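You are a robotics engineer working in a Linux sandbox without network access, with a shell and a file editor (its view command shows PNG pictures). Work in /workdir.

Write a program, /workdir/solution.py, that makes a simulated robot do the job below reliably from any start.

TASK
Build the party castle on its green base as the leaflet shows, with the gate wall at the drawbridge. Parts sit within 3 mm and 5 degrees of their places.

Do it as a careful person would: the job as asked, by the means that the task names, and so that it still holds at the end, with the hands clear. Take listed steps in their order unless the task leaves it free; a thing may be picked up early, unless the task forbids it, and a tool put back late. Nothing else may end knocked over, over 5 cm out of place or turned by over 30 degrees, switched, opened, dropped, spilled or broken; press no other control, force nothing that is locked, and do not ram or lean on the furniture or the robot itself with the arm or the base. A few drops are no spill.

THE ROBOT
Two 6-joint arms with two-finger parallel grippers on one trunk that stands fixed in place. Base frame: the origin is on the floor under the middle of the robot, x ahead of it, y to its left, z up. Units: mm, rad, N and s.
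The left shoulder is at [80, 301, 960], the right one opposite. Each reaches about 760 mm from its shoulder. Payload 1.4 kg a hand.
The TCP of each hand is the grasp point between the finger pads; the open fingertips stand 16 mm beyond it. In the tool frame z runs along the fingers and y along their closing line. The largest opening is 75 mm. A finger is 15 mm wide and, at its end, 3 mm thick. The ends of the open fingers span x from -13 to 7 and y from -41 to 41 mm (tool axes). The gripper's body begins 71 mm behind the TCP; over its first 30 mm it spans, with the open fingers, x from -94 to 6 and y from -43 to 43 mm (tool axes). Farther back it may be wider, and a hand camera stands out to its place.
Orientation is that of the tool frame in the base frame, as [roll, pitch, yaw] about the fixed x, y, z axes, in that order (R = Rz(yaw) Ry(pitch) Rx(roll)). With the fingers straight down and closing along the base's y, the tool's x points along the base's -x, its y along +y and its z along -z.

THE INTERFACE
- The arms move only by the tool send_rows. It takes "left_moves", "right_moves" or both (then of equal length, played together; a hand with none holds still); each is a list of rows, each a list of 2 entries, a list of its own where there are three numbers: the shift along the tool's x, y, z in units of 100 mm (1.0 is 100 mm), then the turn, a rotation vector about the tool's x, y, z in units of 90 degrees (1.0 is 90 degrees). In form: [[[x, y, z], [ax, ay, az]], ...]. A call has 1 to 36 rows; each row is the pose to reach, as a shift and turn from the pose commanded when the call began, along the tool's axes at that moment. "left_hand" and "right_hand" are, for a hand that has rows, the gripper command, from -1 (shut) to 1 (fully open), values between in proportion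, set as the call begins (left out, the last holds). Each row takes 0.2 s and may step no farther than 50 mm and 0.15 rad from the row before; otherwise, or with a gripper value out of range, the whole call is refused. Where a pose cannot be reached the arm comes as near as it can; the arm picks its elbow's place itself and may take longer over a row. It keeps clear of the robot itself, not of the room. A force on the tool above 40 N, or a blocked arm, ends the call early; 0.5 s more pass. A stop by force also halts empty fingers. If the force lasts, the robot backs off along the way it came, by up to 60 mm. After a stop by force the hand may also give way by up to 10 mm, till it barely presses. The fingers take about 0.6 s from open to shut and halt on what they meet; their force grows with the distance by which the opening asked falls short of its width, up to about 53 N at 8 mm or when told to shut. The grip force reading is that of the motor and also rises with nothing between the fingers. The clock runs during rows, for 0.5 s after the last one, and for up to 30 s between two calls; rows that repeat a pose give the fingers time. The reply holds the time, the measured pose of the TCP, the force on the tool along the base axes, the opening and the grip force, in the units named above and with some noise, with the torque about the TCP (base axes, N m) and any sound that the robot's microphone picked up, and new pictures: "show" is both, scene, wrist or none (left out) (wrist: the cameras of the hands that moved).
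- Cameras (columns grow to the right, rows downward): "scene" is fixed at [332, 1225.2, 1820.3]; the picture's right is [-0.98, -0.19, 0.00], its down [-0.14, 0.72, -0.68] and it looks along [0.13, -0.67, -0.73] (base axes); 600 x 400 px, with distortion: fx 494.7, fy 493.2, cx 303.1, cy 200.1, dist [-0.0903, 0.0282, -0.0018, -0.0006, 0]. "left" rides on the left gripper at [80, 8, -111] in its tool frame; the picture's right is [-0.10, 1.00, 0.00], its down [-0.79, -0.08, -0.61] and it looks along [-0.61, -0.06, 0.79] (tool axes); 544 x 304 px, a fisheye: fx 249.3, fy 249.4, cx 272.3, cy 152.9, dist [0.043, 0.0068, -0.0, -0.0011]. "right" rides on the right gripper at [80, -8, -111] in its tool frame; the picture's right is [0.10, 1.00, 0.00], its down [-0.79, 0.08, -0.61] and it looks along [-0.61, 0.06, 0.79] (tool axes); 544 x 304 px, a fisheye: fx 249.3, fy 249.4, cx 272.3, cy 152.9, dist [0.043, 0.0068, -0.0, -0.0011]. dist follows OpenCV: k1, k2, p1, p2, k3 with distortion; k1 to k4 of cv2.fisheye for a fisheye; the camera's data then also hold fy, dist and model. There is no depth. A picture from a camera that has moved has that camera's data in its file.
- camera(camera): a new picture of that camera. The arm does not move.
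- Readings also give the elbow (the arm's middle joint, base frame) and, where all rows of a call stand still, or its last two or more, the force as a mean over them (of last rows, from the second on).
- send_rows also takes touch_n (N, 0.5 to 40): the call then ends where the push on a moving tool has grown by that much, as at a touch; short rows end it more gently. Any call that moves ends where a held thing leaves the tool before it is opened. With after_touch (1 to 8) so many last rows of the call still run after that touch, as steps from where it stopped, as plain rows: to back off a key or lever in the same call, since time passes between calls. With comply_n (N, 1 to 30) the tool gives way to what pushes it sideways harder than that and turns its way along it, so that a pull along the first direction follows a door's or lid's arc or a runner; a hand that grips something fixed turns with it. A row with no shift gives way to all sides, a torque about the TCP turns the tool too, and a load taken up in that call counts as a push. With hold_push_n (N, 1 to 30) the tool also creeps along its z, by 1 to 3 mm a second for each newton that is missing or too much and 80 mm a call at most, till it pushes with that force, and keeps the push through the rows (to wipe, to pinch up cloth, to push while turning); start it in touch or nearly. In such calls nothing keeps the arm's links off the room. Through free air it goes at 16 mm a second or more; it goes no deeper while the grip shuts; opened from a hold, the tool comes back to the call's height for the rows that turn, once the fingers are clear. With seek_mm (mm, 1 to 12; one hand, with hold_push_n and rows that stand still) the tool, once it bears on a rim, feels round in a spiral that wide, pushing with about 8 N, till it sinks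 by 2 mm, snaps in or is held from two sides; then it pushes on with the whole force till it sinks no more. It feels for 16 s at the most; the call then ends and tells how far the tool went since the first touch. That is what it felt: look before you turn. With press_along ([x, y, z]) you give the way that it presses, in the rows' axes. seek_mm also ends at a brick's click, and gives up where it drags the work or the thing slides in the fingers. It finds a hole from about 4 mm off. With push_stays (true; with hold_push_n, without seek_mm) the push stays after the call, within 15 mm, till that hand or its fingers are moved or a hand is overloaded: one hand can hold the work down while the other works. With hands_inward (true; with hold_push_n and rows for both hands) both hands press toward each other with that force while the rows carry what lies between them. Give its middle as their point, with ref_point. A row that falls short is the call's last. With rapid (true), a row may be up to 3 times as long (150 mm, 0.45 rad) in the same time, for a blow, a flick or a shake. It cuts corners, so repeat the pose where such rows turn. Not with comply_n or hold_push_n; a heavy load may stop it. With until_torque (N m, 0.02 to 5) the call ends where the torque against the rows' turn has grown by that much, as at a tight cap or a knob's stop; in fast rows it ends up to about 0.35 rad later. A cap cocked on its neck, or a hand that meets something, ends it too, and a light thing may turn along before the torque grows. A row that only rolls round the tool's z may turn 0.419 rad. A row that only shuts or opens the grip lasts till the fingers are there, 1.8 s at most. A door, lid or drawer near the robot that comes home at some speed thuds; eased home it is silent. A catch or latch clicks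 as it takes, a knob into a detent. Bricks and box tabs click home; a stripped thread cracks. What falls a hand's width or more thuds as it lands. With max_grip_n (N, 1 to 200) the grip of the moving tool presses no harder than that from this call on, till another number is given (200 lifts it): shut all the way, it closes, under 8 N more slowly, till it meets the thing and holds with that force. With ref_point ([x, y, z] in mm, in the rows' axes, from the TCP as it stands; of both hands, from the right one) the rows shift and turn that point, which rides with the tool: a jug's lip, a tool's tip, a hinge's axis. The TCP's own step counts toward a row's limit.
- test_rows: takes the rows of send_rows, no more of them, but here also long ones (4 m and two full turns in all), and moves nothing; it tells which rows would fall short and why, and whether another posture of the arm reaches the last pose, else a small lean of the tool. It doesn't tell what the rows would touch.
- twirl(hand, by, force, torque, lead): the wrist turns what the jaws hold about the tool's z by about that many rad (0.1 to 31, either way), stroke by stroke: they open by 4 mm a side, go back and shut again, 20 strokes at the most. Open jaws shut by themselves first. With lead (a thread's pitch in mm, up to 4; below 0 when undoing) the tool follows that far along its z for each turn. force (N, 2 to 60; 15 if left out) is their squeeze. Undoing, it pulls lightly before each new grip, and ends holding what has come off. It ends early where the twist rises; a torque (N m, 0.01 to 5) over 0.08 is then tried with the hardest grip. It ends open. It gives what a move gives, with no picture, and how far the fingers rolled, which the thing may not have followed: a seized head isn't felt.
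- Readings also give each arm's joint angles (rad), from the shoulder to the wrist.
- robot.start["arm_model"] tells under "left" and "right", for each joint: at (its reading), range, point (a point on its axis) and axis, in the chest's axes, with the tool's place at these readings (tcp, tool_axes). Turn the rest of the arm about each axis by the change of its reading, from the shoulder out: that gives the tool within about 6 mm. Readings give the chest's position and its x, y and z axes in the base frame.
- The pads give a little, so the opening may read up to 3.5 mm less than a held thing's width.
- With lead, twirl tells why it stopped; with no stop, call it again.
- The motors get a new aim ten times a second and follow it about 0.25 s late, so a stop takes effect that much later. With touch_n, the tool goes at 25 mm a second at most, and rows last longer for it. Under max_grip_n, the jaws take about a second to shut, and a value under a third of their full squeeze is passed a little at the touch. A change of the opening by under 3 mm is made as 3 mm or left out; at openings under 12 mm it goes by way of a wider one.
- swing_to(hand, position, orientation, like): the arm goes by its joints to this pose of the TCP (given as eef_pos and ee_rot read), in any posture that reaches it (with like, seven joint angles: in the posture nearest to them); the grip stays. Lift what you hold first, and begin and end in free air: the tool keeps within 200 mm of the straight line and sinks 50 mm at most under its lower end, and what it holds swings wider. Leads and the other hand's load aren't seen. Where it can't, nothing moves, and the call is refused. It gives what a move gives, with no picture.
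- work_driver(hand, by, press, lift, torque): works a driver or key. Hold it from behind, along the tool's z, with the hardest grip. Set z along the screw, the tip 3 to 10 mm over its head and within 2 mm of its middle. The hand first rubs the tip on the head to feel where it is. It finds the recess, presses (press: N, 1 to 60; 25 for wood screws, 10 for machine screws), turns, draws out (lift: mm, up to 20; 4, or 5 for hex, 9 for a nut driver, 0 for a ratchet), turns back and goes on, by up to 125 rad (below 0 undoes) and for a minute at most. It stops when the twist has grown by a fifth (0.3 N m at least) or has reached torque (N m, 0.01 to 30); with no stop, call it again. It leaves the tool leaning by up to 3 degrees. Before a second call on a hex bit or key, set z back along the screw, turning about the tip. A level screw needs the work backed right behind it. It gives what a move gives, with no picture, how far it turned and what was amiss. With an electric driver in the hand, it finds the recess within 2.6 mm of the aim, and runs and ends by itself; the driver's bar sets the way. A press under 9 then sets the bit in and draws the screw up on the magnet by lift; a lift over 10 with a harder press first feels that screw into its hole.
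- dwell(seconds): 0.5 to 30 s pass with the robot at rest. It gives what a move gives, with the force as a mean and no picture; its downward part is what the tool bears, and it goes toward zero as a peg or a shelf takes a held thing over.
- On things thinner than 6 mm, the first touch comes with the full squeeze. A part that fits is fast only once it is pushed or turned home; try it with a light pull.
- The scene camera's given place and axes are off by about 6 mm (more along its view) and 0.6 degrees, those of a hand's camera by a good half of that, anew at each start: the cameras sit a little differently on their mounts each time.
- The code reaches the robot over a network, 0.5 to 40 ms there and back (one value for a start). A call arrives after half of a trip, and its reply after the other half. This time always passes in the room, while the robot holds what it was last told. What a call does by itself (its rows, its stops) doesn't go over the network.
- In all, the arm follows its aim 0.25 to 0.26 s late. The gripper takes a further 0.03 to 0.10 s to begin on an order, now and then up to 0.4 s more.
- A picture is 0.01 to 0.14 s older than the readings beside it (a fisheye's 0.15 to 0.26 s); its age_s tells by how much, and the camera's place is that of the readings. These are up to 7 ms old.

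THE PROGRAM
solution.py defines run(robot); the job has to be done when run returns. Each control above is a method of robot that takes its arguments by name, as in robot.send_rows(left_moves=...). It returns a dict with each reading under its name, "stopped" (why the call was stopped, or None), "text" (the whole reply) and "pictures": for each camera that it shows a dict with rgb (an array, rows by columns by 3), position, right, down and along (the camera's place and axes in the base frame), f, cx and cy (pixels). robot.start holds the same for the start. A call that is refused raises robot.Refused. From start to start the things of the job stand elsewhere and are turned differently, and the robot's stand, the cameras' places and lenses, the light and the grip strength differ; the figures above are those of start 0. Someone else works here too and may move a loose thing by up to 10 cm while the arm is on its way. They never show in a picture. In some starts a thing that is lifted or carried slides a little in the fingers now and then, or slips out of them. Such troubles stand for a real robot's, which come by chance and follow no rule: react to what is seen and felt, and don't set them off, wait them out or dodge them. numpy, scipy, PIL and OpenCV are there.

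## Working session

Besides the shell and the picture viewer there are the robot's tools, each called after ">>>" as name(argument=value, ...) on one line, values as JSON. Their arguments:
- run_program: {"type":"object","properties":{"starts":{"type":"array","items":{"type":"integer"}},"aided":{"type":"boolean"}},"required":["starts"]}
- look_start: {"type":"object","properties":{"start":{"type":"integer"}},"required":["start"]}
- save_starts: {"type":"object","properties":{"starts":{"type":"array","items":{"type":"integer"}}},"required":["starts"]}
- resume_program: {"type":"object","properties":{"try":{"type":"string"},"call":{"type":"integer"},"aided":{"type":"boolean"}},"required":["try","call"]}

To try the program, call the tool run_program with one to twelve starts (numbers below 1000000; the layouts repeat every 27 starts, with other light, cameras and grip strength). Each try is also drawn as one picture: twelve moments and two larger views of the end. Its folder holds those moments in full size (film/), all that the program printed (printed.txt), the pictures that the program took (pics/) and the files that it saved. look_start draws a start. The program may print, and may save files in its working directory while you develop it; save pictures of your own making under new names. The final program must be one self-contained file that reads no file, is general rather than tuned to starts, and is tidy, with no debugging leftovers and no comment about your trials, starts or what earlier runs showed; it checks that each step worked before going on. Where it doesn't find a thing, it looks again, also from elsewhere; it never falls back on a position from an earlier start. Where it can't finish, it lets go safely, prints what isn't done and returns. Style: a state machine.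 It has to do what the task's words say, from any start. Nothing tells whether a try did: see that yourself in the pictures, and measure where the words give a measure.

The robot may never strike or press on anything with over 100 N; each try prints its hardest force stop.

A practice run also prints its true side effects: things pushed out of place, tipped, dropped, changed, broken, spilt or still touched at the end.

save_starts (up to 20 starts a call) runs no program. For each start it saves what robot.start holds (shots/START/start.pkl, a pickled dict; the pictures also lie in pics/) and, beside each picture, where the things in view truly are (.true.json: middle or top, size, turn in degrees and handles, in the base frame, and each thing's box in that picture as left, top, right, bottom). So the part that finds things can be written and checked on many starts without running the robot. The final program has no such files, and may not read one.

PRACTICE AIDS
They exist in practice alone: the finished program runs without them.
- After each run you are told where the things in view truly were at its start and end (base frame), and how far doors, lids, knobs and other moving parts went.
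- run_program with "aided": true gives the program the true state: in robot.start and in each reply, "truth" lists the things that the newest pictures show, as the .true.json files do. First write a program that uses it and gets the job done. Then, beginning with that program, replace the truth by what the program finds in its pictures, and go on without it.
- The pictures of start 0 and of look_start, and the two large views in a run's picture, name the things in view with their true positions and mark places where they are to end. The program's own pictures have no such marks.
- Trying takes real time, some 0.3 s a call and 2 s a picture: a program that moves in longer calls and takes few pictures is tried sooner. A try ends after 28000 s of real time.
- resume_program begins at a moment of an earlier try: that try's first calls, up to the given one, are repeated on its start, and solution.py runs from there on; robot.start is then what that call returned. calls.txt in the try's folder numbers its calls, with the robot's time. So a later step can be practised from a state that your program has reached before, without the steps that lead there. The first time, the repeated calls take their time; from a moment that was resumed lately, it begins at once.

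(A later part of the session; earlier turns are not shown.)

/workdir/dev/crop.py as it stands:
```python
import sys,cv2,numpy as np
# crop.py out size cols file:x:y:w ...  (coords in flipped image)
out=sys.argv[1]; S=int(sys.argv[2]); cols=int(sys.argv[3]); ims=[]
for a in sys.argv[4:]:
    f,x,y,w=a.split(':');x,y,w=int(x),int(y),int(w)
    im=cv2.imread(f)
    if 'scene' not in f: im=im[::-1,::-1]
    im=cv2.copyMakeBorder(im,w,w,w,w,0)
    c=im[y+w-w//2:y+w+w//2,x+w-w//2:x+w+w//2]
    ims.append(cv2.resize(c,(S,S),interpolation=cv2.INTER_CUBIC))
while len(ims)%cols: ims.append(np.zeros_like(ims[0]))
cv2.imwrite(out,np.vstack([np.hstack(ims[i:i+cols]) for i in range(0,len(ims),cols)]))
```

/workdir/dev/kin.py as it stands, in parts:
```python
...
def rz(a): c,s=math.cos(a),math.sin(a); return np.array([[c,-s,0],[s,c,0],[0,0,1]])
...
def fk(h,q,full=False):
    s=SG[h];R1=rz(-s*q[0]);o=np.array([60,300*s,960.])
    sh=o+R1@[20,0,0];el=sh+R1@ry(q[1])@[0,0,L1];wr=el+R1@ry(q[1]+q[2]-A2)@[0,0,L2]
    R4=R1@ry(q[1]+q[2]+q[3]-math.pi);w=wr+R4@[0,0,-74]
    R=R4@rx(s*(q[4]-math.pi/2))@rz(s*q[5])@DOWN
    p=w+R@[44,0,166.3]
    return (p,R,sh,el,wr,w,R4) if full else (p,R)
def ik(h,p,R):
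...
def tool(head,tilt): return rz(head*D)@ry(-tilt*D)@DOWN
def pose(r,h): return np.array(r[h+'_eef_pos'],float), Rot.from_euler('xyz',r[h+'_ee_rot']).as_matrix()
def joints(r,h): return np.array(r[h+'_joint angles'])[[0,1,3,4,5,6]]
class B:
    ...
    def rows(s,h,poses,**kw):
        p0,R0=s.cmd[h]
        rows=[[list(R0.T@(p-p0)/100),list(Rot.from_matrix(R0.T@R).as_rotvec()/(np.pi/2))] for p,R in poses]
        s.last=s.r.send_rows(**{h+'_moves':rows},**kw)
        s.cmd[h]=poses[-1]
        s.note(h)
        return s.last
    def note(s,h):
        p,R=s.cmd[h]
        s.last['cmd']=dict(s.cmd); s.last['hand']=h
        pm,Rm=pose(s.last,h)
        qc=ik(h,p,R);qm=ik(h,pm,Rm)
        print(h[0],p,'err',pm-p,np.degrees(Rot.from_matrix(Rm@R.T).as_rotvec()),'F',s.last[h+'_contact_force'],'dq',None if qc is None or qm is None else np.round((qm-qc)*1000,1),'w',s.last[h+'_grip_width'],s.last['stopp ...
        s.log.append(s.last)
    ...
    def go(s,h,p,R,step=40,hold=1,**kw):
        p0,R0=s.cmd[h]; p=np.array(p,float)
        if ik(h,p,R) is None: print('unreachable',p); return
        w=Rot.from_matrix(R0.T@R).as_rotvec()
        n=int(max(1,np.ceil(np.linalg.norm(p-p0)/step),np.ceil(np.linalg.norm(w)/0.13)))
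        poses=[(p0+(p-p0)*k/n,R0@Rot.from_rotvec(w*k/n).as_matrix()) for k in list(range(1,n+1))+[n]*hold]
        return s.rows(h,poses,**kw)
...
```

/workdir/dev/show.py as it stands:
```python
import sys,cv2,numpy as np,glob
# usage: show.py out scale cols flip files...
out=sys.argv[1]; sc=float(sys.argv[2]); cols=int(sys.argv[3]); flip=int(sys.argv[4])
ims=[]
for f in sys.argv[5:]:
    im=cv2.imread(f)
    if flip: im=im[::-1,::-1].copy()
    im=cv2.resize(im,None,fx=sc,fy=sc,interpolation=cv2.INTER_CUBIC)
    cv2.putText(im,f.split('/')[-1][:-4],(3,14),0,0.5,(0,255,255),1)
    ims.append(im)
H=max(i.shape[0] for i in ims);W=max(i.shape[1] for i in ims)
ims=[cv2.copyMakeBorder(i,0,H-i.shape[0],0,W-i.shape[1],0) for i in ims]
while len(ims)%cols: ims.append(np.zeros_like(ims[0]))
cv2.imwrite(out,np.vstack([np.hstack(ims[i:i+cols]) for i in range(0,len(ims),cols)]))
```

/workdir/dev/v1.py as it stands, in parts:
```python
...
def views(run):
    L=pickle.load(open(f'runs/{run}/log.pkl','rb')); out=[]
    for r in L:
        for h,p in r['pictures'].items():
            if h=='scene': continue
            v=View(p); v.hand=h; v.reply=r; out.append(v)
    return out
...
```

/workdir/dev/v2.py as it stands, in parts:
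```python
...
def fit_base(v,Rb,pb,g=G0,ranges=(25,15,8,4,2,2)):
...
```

```bash
cd /workdir; cat > dev/v4.py <<'E'
from v2 import *
import sys
V=views(sys.argv[1]);Rb=rz(-90*D);pb=np.array([500,100,748.]);h='left'
G=np.array([70,-65,75,22.6,18,-108.5,-69])
ref=None;rows=[]
for v in V:
    if ref is not None:
        v.R=dR@v.R0; v.p=v.p0+dp
    res=fit_base(v,Rb,pb,G,ranges=(25,15,8,4,2,2) if ref is None else (10,4,2,2))
    pm,Rm=pose(v.reply,h)
    if ref is None:
        ref=v;dR=v.R@v.R0.T;dp=v.p-v.p0;cp=Rm.T@(v.p0-pm);cR=Rm.T@v.R0
    Rr=v.R0@cR.T; qr=ik(h,pm,Rr)
    Rt=v.R@cR.T;pt=v.p-Rt@cp
    # error as seen at the TCP: where the point of the base near the tool appears
    if v is ref: e0=(pt-pm,Rt@Rr.T);qr0=qr
    w=np.degrees(Rot.from_matrix(Rt@Rr.T@e0[1].T).as_rotvec())
    Rh=rz(-25*D)
    j=v.reply.get('j',0)
    print(j,'cmd %6.1f'%((ik(h,*v.reply['cmd'][h])-qr0)[j]*1000),'read',np.round((qr-qr0)*1000).astype(int),'tcp',np.round((pt-pm-e0[0])@Rh,1),'rot mrad',np.round(w@Rh*17.45).astype(int))
E
python3 dev/v4.py 006_start0
```

```text
0 cmd    3.1 read [0 0 0 0 0 0] tcp [0. 0. 0.] rot mrad [0 0 0]
0 cmd   10.6 read [ 3 -1  2 -3  0  0] tcp [ 0.5  0.5 -0.2] rot mrad [0 0 1]
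0 cmd   18.1 read [11 -1  0 -4  0  0] tcp [ 0.4  0.5 -0.4] rot mrad [2 1 1]
0 cmd   25.6 read [19 -1  1 -5  0  2] tcp [ 0.6  0.6 -0.5] rot mrad [1 1 1]
0 cmd   33.1 read [ 28   0 -12  -4   0   2] tcp [ 0.4  0.8 -0.6] rot mrad [3 1 1]
0 cmd   25.6 read [ 25   0 -12  -6   0   2] tcp [ 0.3 -0.2 -0.5] rot mrad [2 1 0]
0 cmd   18.1 read [ 22  -1 -11  -6  -1   2] tcp [ 0.5 -1.8 -0.4] rot mrad [ 3  0 -4]
0 cmd   10.6 read [ 19  -1 -10 -11   0   2] tcp [ 0.5 -2.2 -0.8] rot mrad [ 1  0 -5]
0 cmd    3.1 read [ 12  -1  -9 -11   0   2] tcp [ 0.6 -2.3 -0.5] rot mrad [ 2 -1 -5]
0 cmd   -4.4 read [  0  -1  -9 -12  -1   1] tcp [ 0.4 -2.4 -0.4] rot mrad [ 1 -1 -4]
0 cmd  -11.9 read [ -5  -1  -9 -11   1   1] tcp [ 0.5 -2.6 -0.4] rot mrad [ 0 -1 -5]
0 cmd  -19.4 read [-15   0  -9 -12   0   1] tcp [ 0.3 -2.6 -0.2] rot mrad [ 1 -1 -4]
0 cmd  -26.9 read [-23  -1  -9 -11   0   0] tcp [ 0.3 -2.8 -0.4] rot mrad [ 0 -1 -4]
0 cmd  -19.4 read [-20  -2  -7 -12   0   3] tcp [ 0.6 -1.6 -0.3] rot mrad [ 1 -1 -2]
0 cmd  -11.9 read [-16  -2  -8 -11   0   3] tcp [ 0.5  0.2 -0.6] rot mrad [ 1 -1  1]
0 cmd   -4.4 read [ -9   0  -9 -11   1   3] tcp [ 0.3  0.4 -0.4] rot mrad [ 0 -1  1]
0 cmd    3.1 read [ -5  -1  -7 -12  -1   2] tcp [ 0.5  0.4 -0.4] rot mrad [1 0 2]
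1 cmd   23.2 read [ -4   0  -7 -13  -1   2] tcp [ 0.6  0.5 -0. ] rot mrad [ 1 -1  2]
1 cmd   35.7 read [ -3   7  -8 -11   0   3] tcp [0.5 0.7 0.1] rot mrad [ 1 -1  2]
1 cmd   48.2 read [ -2  17   3 -18   0   4] tcp [0.5 1.  0.9] rot mrad [ 1 -3  2]
1 cmd   60.7 read [ -2  29   4 -19  -1   3] tcp [0.4 0.7 0.4] rot mrad [ 1 -2  3]
1 cmd   48.2 read [ -2  28   5 -19   0   3] tcp [0.6 0.7 0.2] rot mrad [-1 -1  2]
1 cmd   35.7 read [ -2  28   5 -18   0   2] tcp [0.6 0.5 0. ] rot mrad [-1 -1  3]
1 cmd   23.2 read [ -2  27   3 -17   0   3] tcp [ 0.5  0.5 -0.6] rot mrad [-1  0  3]
1 cmd   10.7 read [ -2  27   2 -17   0   3] tcp [ 0.2  0.4 -0.9] rot mrad [-1  1  2]
1 cmd   -1.8 read [ -1  26   1 -15   1   4] tcp [ 0.3  0.6 -1.6] rot mrad [-2  1  2]
1 cmd  -14.3 read [ -1  14  -3 -13   1   3] tcp [-0.2  0.4 -1.8] rot mrad [-1  1  1]
1 cmd  -26.8 read [ -2  -1   0 -15   1   3] tcp [ 0.2  0.  -1.9] rot mrad [0 2 1]
1 cmd  -39.3 read [ -2 -11  -1 -14   1   3] tcp [ 0.1  0.2 -1.9] rot mrad [0 2 0]
1 cmd  -26.8 read [ -2 -11  -1 -15   0   3] tcp [-0.1  0.1 -1.7] rot mrad [0 0 0]
1 cmd  -14.3 read [ -1 -12   2 -16   0   3] tcp [ 0.5  0.3 -1.2] rot mrad [0 1 1]
1 cmd   -1.8 read [ -1 -11   3 -17   0   3] tcp [ 0.6  0.2 -0.8] rot mrad [1 0 1]
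1 cmd   10.7 read [ -1 -10   2 -17   0   3] tcp [ 0.5  0.5 -0.3] rot mrad [ 0 -1  1]
2 cmd   -1.3 read [ -1  -9   2 -17  -1   3] tcp [ 0.5  0.4 -0.2] rot mrad [ 1 -1  1]
2 cmd    8.7 read [  0  -8   5 -16  -1   3] tcp [ 0.4  0.5 -0.2] rot mrad [ 1 -2  2]
2 cmd   18.7 read [  0  -8  22 -16  -1   3] tcp [0.5 0.5 0.2] rot mrad [ 0 -1  2]
2 cmd   28.7 read [  0  -9  27 -16  -1   3] tcp [0.9 0.5 0.1] rot mrad [ 1 -1  2]
2 cmd   18.7 read [  0  -9  27 -17  -1   3] tcp [0.9 0.4 0.2] rot mrad [ 1 -2  2]
2 cmd    8.7 read [  1  -8  22 -13   0   4] tcp [ 0.6  0.5 -0.5] rot mrad [-1 -1  2]
2 cmd   -1.3 read [ -1  -8  15 -13   0   2] tcp [ 0.5  0.  -0.2] rot mrad [ 0 -1  2]
2 cmd  -11.3 read [  0  -8   1 -13   1   3] tcp [ 0.4  0.2 -0.1] rot mrad [ 0 -1  1]
2 cmd  -21.3 read [  0  -8   0 -12   1   3] tcp [ 0.4  0.1 -0.2] rot mrad [ 0 -1  1]
2 cmd  -31.3 read [  1  -9  -1 -13   0   4] tcp [ 0.6  0.3 -0.7] rot mrad [1 0 1]
2 cmd  -41.3 read [  0  -9 -30 -13   1   3] tcp [ 0.3  0.4 -0.8] rot mrad [ 2 -1  1]
2 cmd  -51.3 read [  1  -9 -30 -13   1   4] tcp [ 0.4  0.4 -0.8] rot mrad [1 0 0]
2 cmd  -41.3 read [  0  -9 -30 -13   0   3] tcp [ 0.4  0.2 -0.9] rot mrad [2 0 0]
2 cmd  -31.3 read [  1  -8 -30 -13   0   4] tcp [ 0.3  0.5 -0.6] rot mrad [ 2 -1  1]
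2 cmd  -21.3 read [  1  -8 -17 -13   0   4] tcp [ 0.4  0.3 -0.4] rot mrad [ 1 -1  0]
2 cmd  -11.3 read [  1  -8  -6 -14   1   3] tcp [ 0.5  0.2 -0.4] rot mrad [ 0 -1  1]
3 cmd   -1.9 read [  1  -7  -2 -14   1   3] tcp [ 0.7  0.3 -0.3] rot mrad [ 0 -1  1]
3 cmd    8.1 read [ 1 -8  0 -4  0  3] tcp [ 0.8  0.1 -0.3] rot mrad [ 1 -2  2]
3 cmd   18.1 read [ 1 -7 -2 14 -1  3] tcp [ 0.7  0.3 -0.3] rot mrad [ 1 -1  2]
3 cmd   28.1 read [ 2 -7 -2 23  0  3] tcp [0.7 0.3 0. ] rot mrad [-1 -2  3]
3 cmd   18.1 read [ 1 -7 -2 22 -1  3] tcp [0.6 0.1 0.1] rot mrad [ 1 -1  3]
3 cmd    8.1 read [ 1 -6 -2 22  0  3] tcp [ 0.5 -0.   0.3] rot mrad [0 0 2]
3 cmd   -1.9 read [ 2 -7 -2  9 -1  3] tcp [0.5 0.3 0.1] rot mrad [1 0 2]
3 cmd  -11.9 read [ 1 -7 -2 -4  0  3] tcp [ 0.4  0.2 -0.1] rot mrad [1 0 1]
3 cmd  -21.9 read [  1  -6  -3 -18   0   3] tcp [-0.1  0.2 -0.4] rot mrad [1 1 1]
3 cmd  -31.9 read [  2  -6  -3 -19   0   3] tcp [ 0.2  0.1 -0.4] rot mrad [2 0 1]
3 cmd  -41.9 read [  1  -6  -3 -27   0   3] tcp [ 0.3 -0.2 -0.6] rot mrad [1 0 0]
3 cmd  -51.9 read [  1  -6  -2 -35   0   3] tcp [ 0.2 -0.1 -0.4] rot mrad [2 0 0]
3 cmd  -41.9 read [  2  -6  -3 -36   1   4] tcp [ 0.2  0.  -0.6] rot mrad [2 0 0]
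3 cmd  -31.9 read [  2  -5  -3 -35   1   3] tcp [ 0.3 -0.  -0.5] rot mrad [2 0 1]
3 cmd  -21.9 read [  1  -6  -3 -35   0   3] tcp [ 0.3 -0.3 -0.7] rot mrad [ 2 -1  0]
3 cmd  -11.9 read [  2  -6  -2 -21   0   3] tcp [ 0.6  0.  -0.6] rot mrad [ 1 -1  1]
4 cmd   10.0 read [  2  -6  -3 -21   2   3] tcp [ 0.6 -0.1 -0.6] rot mrad [ 0 -1  1]
4 cmd   20.0 read [  2  -6  -3 -20  13   4] tcp [ 0.6 -0.3 -0.6] rot mrad [-1 -1  0]
4 cmd   30.0 read [  1  -6  -2 -21  13   4] tcp [ 0.5 -0.8 -0.5] rot mrad [-1 -1 -1]
4 cmd   40.0 read [  2  -5  -4 -19  28   5] tcp [ 0.4 -0.3 -0.7] rot mrad [-2 -1  0]
4 cmd   30.0 read [  3  -5  -4 -20  27   4] tcp [ 0.2  0.2 -0.8] rot mrad [ 0 -1  1]
4 cmd   20.0 read [  2  -6  -2 -16  26   3] tcp [ 0.6  0.1 -0.5] rot mrad [ 2 -1  1]
4 cmd   10.0 read [  1  -6  -2 -16  20   4] tcp [ 0.4 -0.2 -0.6] rot mrad [3 0 0]
4 cmd   -0.0 read [  3  -5  -4 -15  15   5] tcp [ 0.2  0.5 -0.6] rot mrad [ 3 -1  1]
4 cmd  -10.0 read [  1  -4  -4 -13   3   4] tcp [ 0.2  0.4 -0.5] rot mrad [4 0 0]
4 cmd  -20.0 read [  2  -4  -4 -14  -6   4] tcp [ 0.3  0.5 -0.3] rot mrad [5 0 1]
4 cmd  -30.0 read [  2  -5  -3 -14 -16   4] tcp [ 0.5  0.8 -0.6] rot mrad [6 0 1]
4 cmd  -40.0 read [  3  -5  -3 -15 -24   4] tcp [ 0.3  0.7 -0.4] rot mrad [ 5 -1  1]
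4 cmd  -30.0 read [  3  -5  -3 -14 -23   4] tcp [ 0.3  0.2 -0.4] rot mrad [ 3 -1  1]
4 cmd  -20.0 read [  2  -5  -2 -15 -22   4] tcp [ 0.5 -0.3 -0.1] rot mrad [ 1 -1  1]
4 cmd  -10.0 read [  2  -4  -3 -15 -18   4] tcp [ 0.5 -0.4 -0.2] rot mrad [ 0 -1  0]
4 cmd   -0.0 read [  3  -5  -2 -14 -13   5] tcp [ 0.5 -0.3 -0.4] rot mrad [-1 -1  0]
5 cmd   18.2 read [  3  -4  -3 -14  -8  10] tcp [ 0.5 -0.2 -0.3] rot mrad [-2 -1 -2]
5 cmd   28.2 read [  2  -5  -2 -14  -9  16] tcp [ 0.7 -0.4 -0.4] rot mrad [ 0 -1 -1]
5 cmd   38.2 read [  3  -5  -3 -14  -8  23] tcp [ 0.4 -0.2 -0.5] rot mrad [-1  0 -1]
5 cmd   48.2 read [  2  -4  -3 -14  -8  38] tcp [ 0.6 -0.7 -0.3] rot mrad [ 0 -1 -2]
5 cmd   38.2 read [  2  -3  -4 -14  -8  37] tcp [ 0.3 -0.3 -0.4] rot mrad [ 0 -1  0]
5 cmd   28.2 read [  3  -4  -3 -14  -7  36] tcp [ 0.4 -0.3 -0.2] rot mrad [-1 -2  2]
5 cmd   18.2 read [  3  -3  -3 -14  -7  30] tcp [ 0.5 -0.3 -0.2] rot mrad [-1 -1  2]
5 cmd    8.2 read [  3  -3  -3 -14  -7  24] tcp [ 0.3 -0.1 -0.3] rot mrad [-1 -1  2]
5 cmd   -1.8 read [  3  -3  -5 -13  -8   8] tcp [ 0.4 -0.3 -0.3] rot mrad [ 0 -1  4]
5 cmd  -11.8 read [  4  -3  -4 -14  -7   1] tcp [ 0.3 -0.1 -0.3] rot mrad [-1 -1  2]
5 cmd  -21.8 read [  4  -4  -4 -14  -7  -5] tcp [ 0.4 -0.2 -0.5] rot mrad [-1 -1  3]
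5 cmd  -31.8 read [  3  -5  -2 -15  -7 -22] tcp [ 0.7 -0.3 -0.5] rot mrad [-1 -1  3]
5 cmd  -21.8 read [  2  -5  -2 -15  -8 -21] tcp [ 0.6 -0.9 -0.5] rot mrad [-1  0  0]
5 cmd  -11.8 read [  3  -5  -1 -15  -7 -20] tcp [ 0.6 -0.6 -0.6] rot mrad [0 0 0]
5 cmd   -1.8 read [  3  -4  -2 -14  -7 -13] tcp [ 0.5 -0.3 -0.6] rot mrad [-1 -1  0]
5 cmd    8.2 read [  3  -3  -5 -12  -7  -2] tcp [ 0.4 -0.6 -0.8] rot mrad [ 0 -1 -3]
```

```bash
cd /workdir; sed -i "s/^        print(h\[0\],p,'err'/        if VERB: print(h[0],p,'err'/; s/^DOWN=/VERB=False\nDOWN=/" dev/kin.py; cat dev/kin.py - > solution.py <<'E'
def run(robot):
    b=B(robot)
    h='left'
    p,R=np.array([520,150,900.]),tool(-18,30)
    b.go(h,[400,200,960],tool(-20,0))
    b.go(h,p,R,hold=3)
    q0=ik(h,p,R)
    def send(dqs,tag):
        b.rows(h,[fk(h,q0+np.array(d)/1000) for d in dqs]); b.last['tag']=tag; b.last['q0']=q0
    one=np.array([1,1,-1,1,1,1.])
    for k in list(range(0,60,3))+list(range(60,-60,-3))+list(range(-60,1,3)): send([one*k],'ramp')
    rng=np.random.default_rng(0)
    amp=np.array([10,32,26,20,14,15.])
    for i in range(25):
        c=rng.uniform(-10,10,6)
        send([c+amp*one*(1.6-1.6*k/20)*(-1)**k for k in range(21)],'dither')
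    for i in range(25):
        c=rng.uniform(-10,10,6)
        send([c+one*k for k in (-30,-60,-80,-80,-60,-40,-20,0)],'appr')
    for i in range(25):
        c=rng.uniform(-10,10,6)
        send([c+one*k for k in (-30,-60,-80,-80,-60,-50,-40,-32,-24,-18,-12,-8,-4,0)],'slow')
    for i in range(25):
        c=rng.uniform(-10,10,6)
        send([c+amp*one*(1.8-1.4*k/16)*(-1)**(k//2) for k in range(16)]+[c],'dither2')
    pickle.dump(b.log,open('log.pkl','wb'))
E
```

```text
(no output)
```

>>> run_program(starts=[0])

```text
start 0: the program ran to its end; ended at 418 s after 183 calls; force stops 0; side effects: none; picture: runs/007_start0/film.png
truly, at the start (base frame, mm): castle base middle [500.0, 100.0, 739.0], turned -90.0 degrees; castle tower middle [474.0, 573.0, 785.0], turned 91.0 degrees; castle wall middle [511.0, -155.0, 770.0], turned -90.0 degrees; tower roof middle [436.0, 648.0, 757.0], turned 170.0 degrees; castle flag middle [387.0, 313.0, 769.0], turned -90.0 degrees; castle tower middle [490.0, 486.0, 794.0], turned 140.0 degrees; castle wall middle [387.0, -155.0, 770.0], turned -90.0 degrees; tower roof middle [402.0, -300.0, 766.0], turned -147.0 degrees; castle flag middle [449.0, 313.0, 769.0], turned -90.0 degrees; castle tower middle [513.0, 633.0, 752.0], turned 13.0 degrees; castle wall middle [573.0, -155.0, 770.0], turned -90.0 degrees; tower roof middle [680.0, -348.0, 757.0], turned -140.0 degrees; castle flag middle [511.0, 313.0, 769.0], turned -90.0 degrees; castle tower middle [604.0, 404.0, 794.0], turned -18.0 degrees; gate wall middle [449.0, -155.0, 778.0], turned -90.0 degrees; tower roof middle [327.0, 205.0, 757.0], turned -148.0 degrees
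truly, at the end (base frame, mm): castle base middle [500.0, 100.0, 739.0], turned -90.0 degrees; castle tower middle [474.0, 573.0, 785.0], turned 91.0 degrees; castle wall middle [511.0, -155.0, 770.0], turned -90.0 degrees; tower roof middle [436.0, 648.0, 757.0], turned 170.0 degrees; castle flag middle [387.0, 313.0, 769.0], turned -90.0 degrees; castle tower middle [490.0, 486.0, 794.0], turned 140.0 degrees; castle wall middle [387.0, -155.0, 770.0], turned -90.0 degrees; tower roof middle [402.0, -300.0, 766.0], turned -147.0 degrees; castle flag middle [449.0, 313.0, 769.0], turned -90.0 degrees; castle tower middle [513.0, 633.0, 752.0], turned 13.0 degrees; castle wall middle [573.0, -155.0, 770.0], turned -90.0 degrees; tower roof middle [680.0, -348.0, 757.0], turned -140.0 degrees; castle flag middle [511.0, 313.0, 769.0], turned -90.0 degrees; castle tower middle [604.0, 404.0, 794.0], turned -18.0 degrees; gate wall middle [449.0, -155.0, 778.0], turned -90.0 degrees; tower roof middle [327.0, 205.0, 757.0], turned -148.0 degrees
```

```bash
cd /workdir; cat > dev/plot.py <<'E'
import numpy as np, cv2
COL=[(255,0,0),(0,160,0),(0,0,255),(200,0,200),(0,150,200),(0,0,0)]
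def panel(series,title='',W=560,H=300,line=True):
    im=np.full((H,W,3),255,np.uint8)
    xs=np.concatenate([s[0] for s in series]);ys=np.concatenate([s[1] for s in series])
    x0,x1,y0,y1=xs.min(),xs.max()+1e-9,ys.min(),ys.max()+1e-9
    f=lambda x,y:(int(40+(x-x0)/(x1-x0)*(W-50)),int(H-20-(y-y0)/(y1-y0)*(H-40)))
    for y in np.linspace(y0,y1,5):
        cv2.line(im,f(x0,y),f(x1,y),(220,220,220));cv2.putText(im,'%.1f'%y,(0,f(x0,y)[1]+4),0,.4,(0,0,0))
    for x in np.linspace(x0,x1,5): cv2.putText(im,'%.1f'%x,(f(x,y0)[0]-20,H-4),0,.4,(0,0,0))
    for k,(x,y) in enumerate(series):
        P=[f(a,b) for a,b in zip(x,y)]
        for i,p in enumerate(P):
            cv2.circle(im,p,2,COL[k%6],-1)
            if i and line: cv2.line(im,P[i-1],p,COL[k%6])
    cv2.putText(im,title,(45,14),0,.5,(0,0,0));return im
def grid(ims,cols,out):
    while len(ims)%cols: ims.append(np.zeros_like(ims[0]))
    cv2.imwrite(out,np.vstack([np.hstack(ims[i:i+cols]) for i in range(0,len(ims),cols)]))
E
cat > dev/f1.py <<'E'
from kin import *
from plot import *
import sys
L=pickle.load(open(f'runs/{sys.argv[1]}/log.pkl','rb'));h='left'
def best(r):
    q=joints(r,h);pm,Rm=pose(r,h)
    p,R=fk(h,q);J=np.zeros((6,6))
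    for i in range(6):
        p2,R2=fk(h,q+np.eye(6)[i]*1e-5);J[:,i]=np.r_[p2-p,Rot.from_matrix(R2@R.T).as_rotvec()]/1e-5
    w=np.r_[[10]*3,[2500]*3];e=np.r_[pm-p,Rot.from_matrix(Rm@R.T).as_rotvec()]
    return q+np.linalg.lstsq(np.vstack([J*w[:,None],np.eye(6)*2500]),np.r_[e*w,np.zeros(6)],rcond=None)[0]
for tag in sorted(set(r.get('tag') for r in L)-{None}):
    S=[r for r in L if r.get('tag')==tag]
    C=np.array([ik(h,*r['cmd'][h])-r['q0'] for r in S])*1000;Q=np.array([best(r)-r['q0'] for r in S])*1000
    E=np.array([pose(r,h)[0]-r['cmd'][h][0] for r in S])
    print(tag,'mean',(Q-C).mean(0),'sd',(Q-C).std(0),'tcp sd',(E@rz(-18*D)).std(0))
    if tag=='ramp': grid([panel([(C[:,j],Q[:,j])],'J%d'%(j+1)) for j in range(6)],3,'viz/a.png')
E
python3 dev/f1.py 007_start0
```

```text
appr mean [ -4.99 -20.92  20.52 -18.62 -16.25 -15.66] sd [0.87 1.83 3.9  3.02 1.69 1.05] tcp sd [0.59 0.32 0.63]
dither mean [0.93 6.76 4.16 0.17 1.41 0.36] sd [1.78 3.5  1.89 1.85 2.97 2.55] tcp sd [0.53 0.89 1.69]
dither2 mean [ 0.31  2.93  3.71 -0.57  0.71 -0.6 ] sd [0.88 1.93 3.86 2.37 0.97 1.51] tcp sd [0.76 0.38 1.31]
ramp mean [-0.03  2.59  3.16  1.16  0.59 -1.33] sd [ 7.08 20.94 13.07 11.93 11.81 11.65] tcp sd [0.94 2.22 7.26]
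slow mean [ -7.02 -22.94  21.94 -17.94 -12.74 -12.32] sd [1.26 2.35 3.9  3.01 1.75 1.71] tcp sd [0.49 0.41 0.39]
```

View /workdir/viz/a.png

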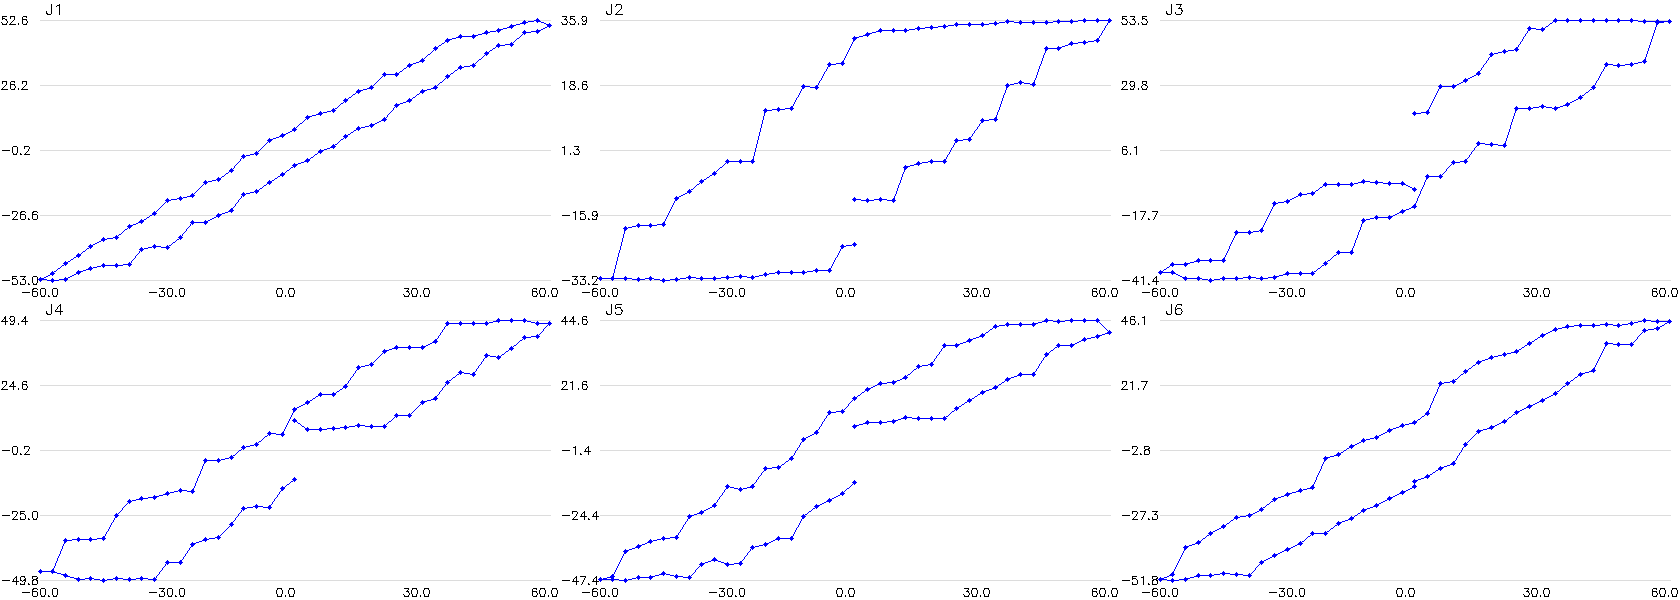

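```bash
cd /workdir; cat >> dev/f1.py <<'E'
ims=[]
for j in range(6):
    ser=[]
    for tag in ('appr','slow'):
        S=[r for r in L if r.get('tag')==tag]
        C=np.array([ik(h,*r['cmd'][h])-r['q0'] for r in S])*1000;Q=np.array([best(r)-r['q0'] for r in S])*1000
        ser.append((Q[:,j],(Q-C)[:,j]))
    ims.append(panel(ser,'J%d'%(j+1),line=False))
grid(ims,3,'viz/a.png')
E
python3 dev/f1.py 007_start0 >/dev/null; ls -la --time-style=full-iso runs/007_start0/ runs/006_start0 runs/006_start27| grep -E "solution|log|film.png"
```

```text
-rw-r--r-- 1 agent agent  1362681 1970-01-01 00:00:00.000000000 +0000 film.png
-rw-r--r-- 1 agent agent 48382250 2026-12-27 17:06:32.415951125 +0000 log.pkl
-rw-r--r-- 1 agent agent     3792 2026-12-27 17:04:39.862437835 +0000 solution.py
-rw-r--r-- 1 agent agent  1439992 1970-01-01 00:00:00.000000000 +0000 film.png
-rw-r--r-- 1 agent agent 48382125 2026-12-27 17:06:37.979951391 +0000 log.pkl
-rw-r--r-- 1 agent agent     3792 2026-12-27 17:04:40.355945767 +0000 solution.py
-rw-r--r-- 1 agent agent 1434625 1970-01-01 00:00:00.000000000 +0000 film.png
-rw-r--r-- 1 agent agent  366008 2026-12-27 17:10:19.252026644 +0000 log.pkl
-rw-r--r-- 1 agent agent    4465 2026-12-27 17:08:10.325854479 +0000 solution.py
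```

View /workdir/viz/a.png

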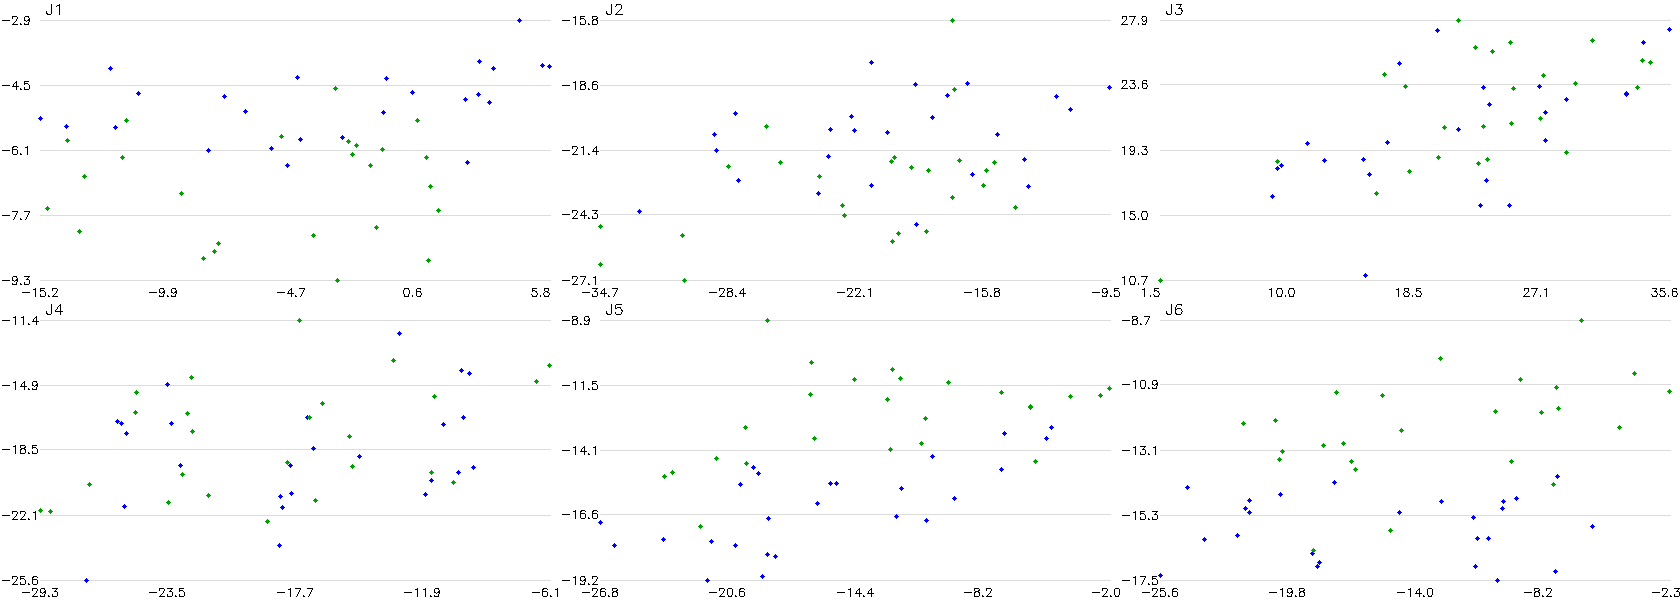

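```bash
cd /workdir; cat > dev/f2.py <<'E'
from kin import *
import sys
L=pickle.load(open(f'runs/{sys.argv[1]}/log.pkl','rb'));h='left'
for tag in ('appr','slow','dither2'):
    S=[r for r in L if r.get('tag')==tag]
    C=np.array([ik(h,*r['cmd'][h]) for r in S])*1000;Q=np.array([joints(r,h) for r in S])*1000;Qi=np.array([ik(h,*pose(r,h)) for r in S])*1000
    print(tag,'raw sd',(Q-C).std(0),'ik sd',(Qi-C).std(0),'raw-ik',(Q-Qi).std(0))
    print(np.corrcoef((Q-C).T)[1:4,1:4])
    if tag=='slow':
        for r,c,q in zip(S,C,Q): print(c-r['q0']*1000,q-c,(pose(r,h)[0]-r['cmd'][h][0])@rz(-18*D),r['left_contact_force'])
# idle arm noise
Q=np.array([joints(r,'right') for r in L])*1000;print(Q.std(0),np.array([r['right_eef_pos'] for r in L]).std(0),np.array([r['right_ee_rot'] for r in L]).std(0)*1000)
E
python3 dev/f2.py 007_start0
```

```text
appr raw sd [0.91 1.87 3.97 2.97 1.62 0.99] ik sd [0.99 2.   4.15 3.34 2.03 1.33] raw-ik [0.58 0.82 1.35 1.24 0.96 0.91]
[[ 1.   -0.87  0.81]
 [-0.87  1.   -0.79]
 [ 0.81 -0.79  1.  ]]
slow raw sd [1.44 2.56 3.88 3.05 1.66 1.67] ik sd [1.3  2.26 3.8  3.05 1.97 1.9 ] raw-ik [0.75 0.75 1.11 1.21 0.91 0.87]
[[ 1.   -0.89  0.66]
 [-0.89  1.   -0.85]
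 [ 0.66 -0.85  1.  ]]
[ 7.94  1.67 -9.2   4.23  1.38  6.52] [ -7.26 -22.41  18.17 -15.45 -13.76 -10.53] [-0.44  1.53  5.2 ] [-6.8, 3.2, -1.3]
[ 0.64  6.26  9.94 -2.99 -6.58 -2.17] [ -8.97 -23.01  24.04 -19.24 -12.8  -12.84] [-0.73  2.44  4.79] [-7.9, 3.4, -1.6]
[ 5.06 -1.22  1.77 -7.45  4.52 -4.4 ] [ -6.38 -22.53  23.21 -21.77 -11.9  -12.61] [-0.45  1.57  4.6 ] [-8.4, 3.9, -1.0]
[-6.19  7.26  1.29 -0.31  7.98 -8.28] [ -5.14 -23.01  18.69 -16.91 -12.35 -11.73] [-0.2   1.21  5.85] [-8.3, 2.3, -1.7]
[ 3.92 -3.44 -6.49  3.5  -2.74 -3.4 ] [ -7.25 -27.31  28.47 -21.72 -13.63 -13.61] [-1.12  1.2   5.16] [-8.3, 4.0, -2.3]
[ 8.87 -6.01  0.24 -9.52 -6.73  7.67] [ -8.2  -19.73  17.73 -15.7  -14.65 -11.68] [-0.62  1.84  4.98] [-6.0, 4.1, -1.2]
[ 5.78  1.14 -5.55  1.15 -9.76  4.26] [ -5.11 -23.88  23.53 -19.38  -9.62 -12.27] [-0.87  1.58  4.99] [-8.0, 3.9, -0.9]
[ 4.34  2.92  2.23 -8.53 -5.07  1.49] [ -8.66 -21.67  20.75 -16.7  -14.31 -11.5 ] [-1.04  2.09  4.88] [-8.2, 4.2, -1.5]
[-2.12  9.84  8.47 -6.96  1.8   3.92] [ -8.21 -23.59  25.5  -22.26 -13.18 -13.93] [-0.72  1.71  4.76] [-8.2, 2.7, -0.3]
[-7.27 -3.75  4.32  8.02 -3.17 -5.22] [ -8.05 -22.    18.66 -14.25 -11.21 -12.79] [-0.6   2.29  5.23] [-7.2, 3.7, -1.6]
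[ 6.44  1.7  -0.47 -4.88 -8.55 -9.64] [ -9.76 -18.45  16.44 -17.35 -14.83 -12.37] [0.34 2.5  4.83] [-6.9, 2.8, -1.7]
[ 1.6  -6.18  9.51 -7.85 -0.96 -2.11] [ -4.92 -21.57  19.47 -14.37 -11.42 -15.9 ] [-0.9   1.1   5.21] [-7.8, 2.9, -0.8]
[-5.35  4.98  2.87  4.52 -8.34 -2.95] [ -7.97 -21.72  24.1  -21.74 -15.03 -14.06] [-0.8   2.02  4.  ] [-7.5, 4.5, -1.6]
[ 0.4  -1.47 -9.19 -6.12  8.9  -6.75] [ -8.72 -15.28  11.16 -11.1  -14.28 -13.26] [0.45 2.53 4.86] [-7.9, 3.1, -1.2]
[ 7.04  6.44 -2.17 -0.66  6.48  3.61] [ -6.36 -25.19  25.15 -21.56 -11.86 -11.62] [-1.23  1.58  4.82] [-9.4, 4.2, -1.5]
[ 6.74  5.15  3.83  8.26  6.46 -6.42] [ -8.06 -25.9   26.15 -19.48 -11.83 -11.59] [-1.53  2.29  4.28] [-8.1, 4.4, -1.2]
[ 4.96 -8.27 -1.48 -2.06 -5.96  8.76] [ -6.29 -26.48  26.46 -21.16 -10.42 -11.77] [-1.15  1.86  5.29] [-7.8, 4.8, -2.2]
[-8.1  -9.9  -3.54  9.81 -4.71  6.61] [ -5.22 -24.84  26.52 -20.04 -11.67 -14.62] [-1.27  1.57  4.55] [-8.7, 4.4, -2.1]
[-6.54  1.73  9.17  4.33  9.61  1.49] [ -6.79 -24.47  24.81 -19.55 -11.99 -11.5 ] [-1.34  1.66  4.53] [-8.4, 2.8, -1.6]
[ 9.67  6.74  5.56  7.77  2.63 -2.87] [ -8.99 -22.49  21.41 -13.99 -14.01 -10.14] [-1.48  2.34  4.44] [-7.6, 2.5, -1.4]
[ 0.57 -5.47  5.55 -6.6   1.54  0.72] [ -4.89 -25.28  23.43 -20.63 -10.92 -15.73] [-0.71  1.79  5.54] [-7.0, 3.3, -0.8]
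[ 3.44  5.21 -7.8   2.5  -1.72  2.28] [ -6.76 -25.96  23.78 -17.72 -10.66  -8.29] [-1.44  1.39  5.16] [-7.8, 3.6, -1.2]
[ 3.88  1.71  4.66  0.4  -0.74 -4.26] [ -7.2  -22.46  18.32 -13.62 -11.64 -10.74] [-0.93  1.32  5.05] [-8.5, 3.2, -1.7]
[-5.42  3.91  3.91 -6.09  9.44  3.42] [ -5.91 -22.65  21.06 -16.13 -11.81 -11.43] [-0.9   1.56  4.69] [-7.7, 3.8, -1.7]
[ 0.62  6.82 -0.27 -0.48 -4.83 -6.88] [ -8.95 -22.57  20.25 -16.74 -16.54 -13.13] [-0.93  1.79  4.74] [-7.3, 3.8, -1.4]
dither2 raw sd [1.01 1.95 3.82 2.48 0.95 1.62] ik sd [0.96 1.96 3.78 2.25 1.27 1.55] raw-ik [0.68 0.64 1.22 1.07 0.97 0.98]
[[ 1.   -0.21  0.11]
 [-0.21  1.   -0.76]
 [ 0.11 -0.76  1.  ]]
[0.  0.  0.  0.  0.5 0. ] [0.05 0.   0.04] [0.   0.95 0.  ]
```

```bash
cd /workdir
cat > dev/g1.py <<'E'
import pickle,numpy as np,cv2
from scipy.spatial.transform import Rotation as Rot
np.set_printoptions(precision=3, suppress=True, linewidth=200)
out=[]
for h in ('left','right'):
    A=[];C=[]
    for s in range(27):
        d=pickle.load(open(f'shots/{s}/start.pkl','rb'));p=d['pictures'][h]
        A.append(p['rgb'].astype(np.float32))
        Rt=Rot.from_euler('xyz',d[h+'_ee_rot']).as_matrix()
        C.append(np.r_[Rt.T@(p['position']-d[h+'_eef_pos']),Rt.T@p['right'],Rt.T@p['along'],p['f'],p['cx'],p['cy']])
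    print(h,np.mean(C,0),'\n',np.std(C,0))
    out.append(np.hstack([np.mean(A,0)[::-1,::-1],A[3][::-1,::-1]]))
cv2.imwrite('viz/a.png',cv2.resize(np.vstack(out)[:,:,::-1]*1.3,None,fx=1.6,fy=1.6,interpolation=cv2.INTER_CUBIC))
E
python3 dev/g1.py
```

```text
left [  80.55     7.648 -109.561   -0.098    0.995    0.      -0.609   -0.06     0.791  249.3    272.3    152.9  ] 
 [1.014 1.039 0.307 0.001 0.    0.001 0.001 0.001 0.001 0.    0.    0.   ]
right [  80.258   -7.971 -111.128    0.097    0.995    0.      -0.609    0.059    0.791  249.3    272.3    152.9  ] 
 [0.657 0.67  0.147 0.001 0.    0.001 0.001 0.001 0.001 0.    0.    0.   ][ WARN:0@0.460] global loadsave.cpp:1063 imwrite_ Unsupported depth image for selected encoder is fallbacked to CV_8U.
```

View /workdir/viz/a.png

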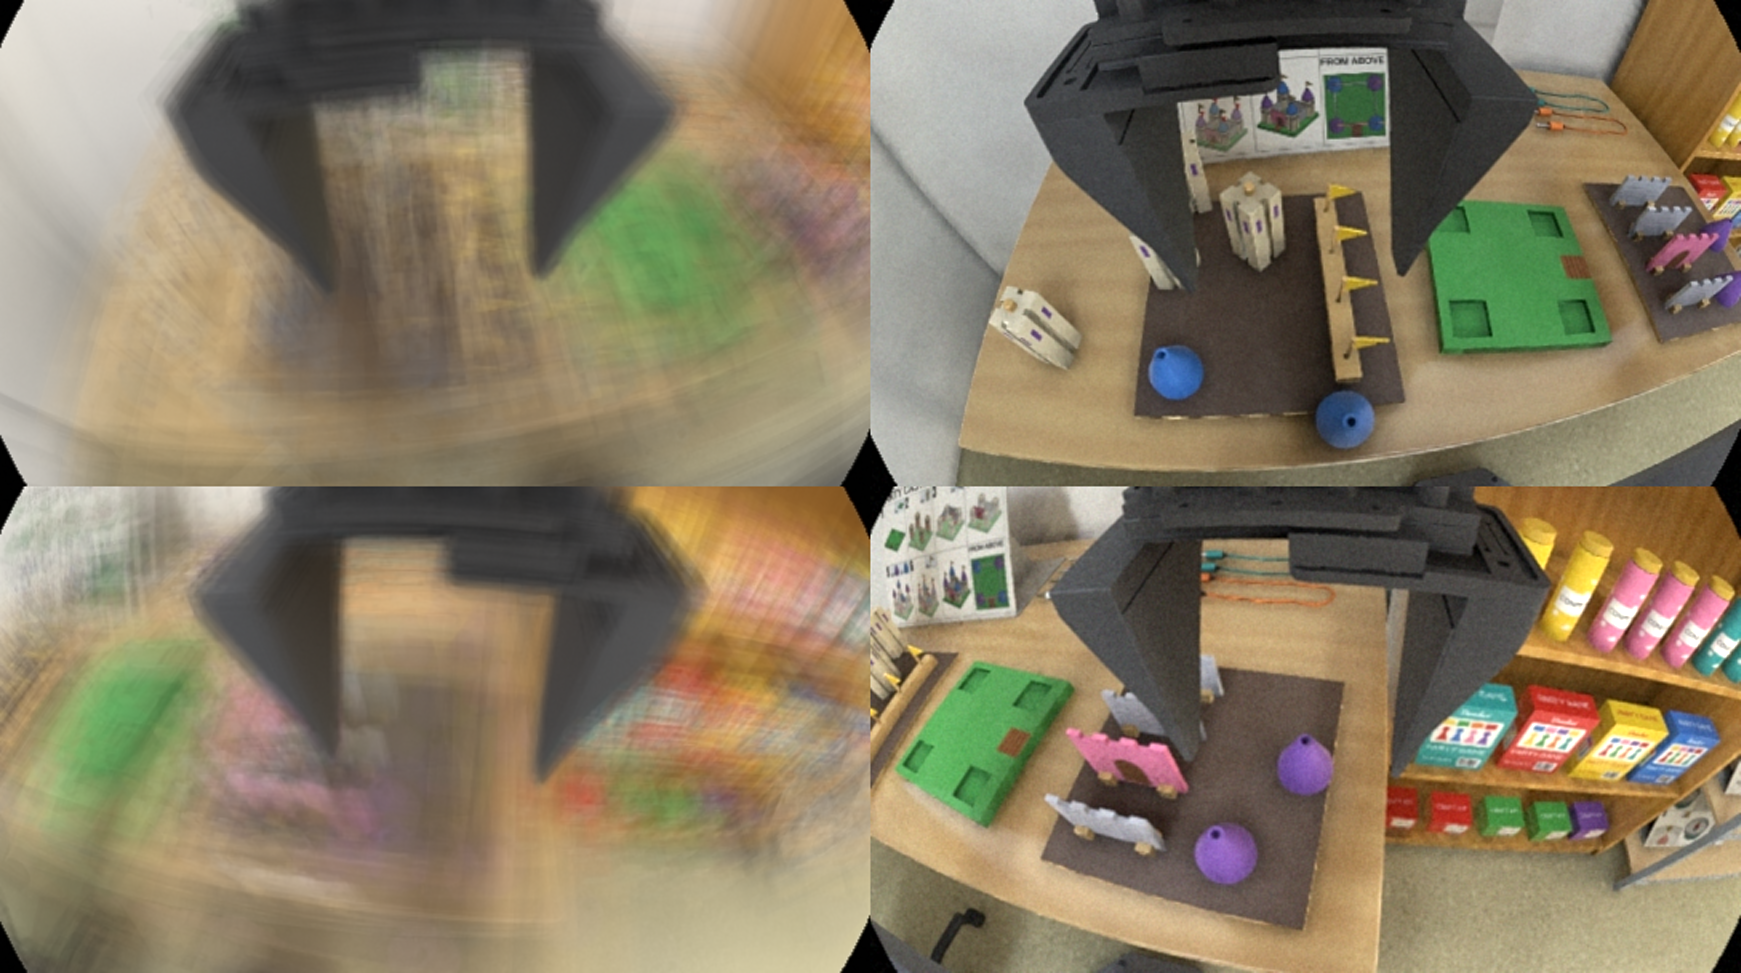

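```bash
cd /workdir; cat dev/kin.py - > solution.py <<'E'
def run(robot):
    b=B(robot)
    h='left'
    b.go(h,[450,450,1000],tool(60,50),hold=3)
    for g in (1,0.33,-0.33,-1):
        b.rows(h,[b.cmd[h]]*6,left_hand=g,show='wrist')
    b.go(h,[420,200,950],tool(0,0),hold=3,left_hand=1)
    b.go(h,[430,60,900],tool(0,0),hold=3)
    b.go('right',[400,-200,950],tool(45,30),hold=3)
    b.go('right',[420,-90,900],tool(90,45),hold=3,show='wrist')
    b.go('right',[420,-90,960],tool(90,55),hold=3,show='wrist')
    b.go(h,[430,60,900],tool(90,0),hold=3)
    b.go('right',[420,-110,900],tool(90,45),hold=3,show='wrist')
    b.go(h,[430,60,900],tool(0,0),hold=3)
    b.go(h,[430,80,900],tool(-90,0),hold=3)
    b.go('right',[420,-110,900],tool(90,45),hold=3,show='wrist')
    b.go('right',[420,-200,950],tool(20,30),hold=3)
    b.go('right',[520,-200,1000],tool(10,50),hold=3)
    for g in (1,0.33,-0.33,-1):
        b.rows('right',[b.cmd['right']]*6,right_hand=g,show='wrist')
    pickle.dump(b.log,open('log.pkl','wb'))
E
```

```text
(no output)
```

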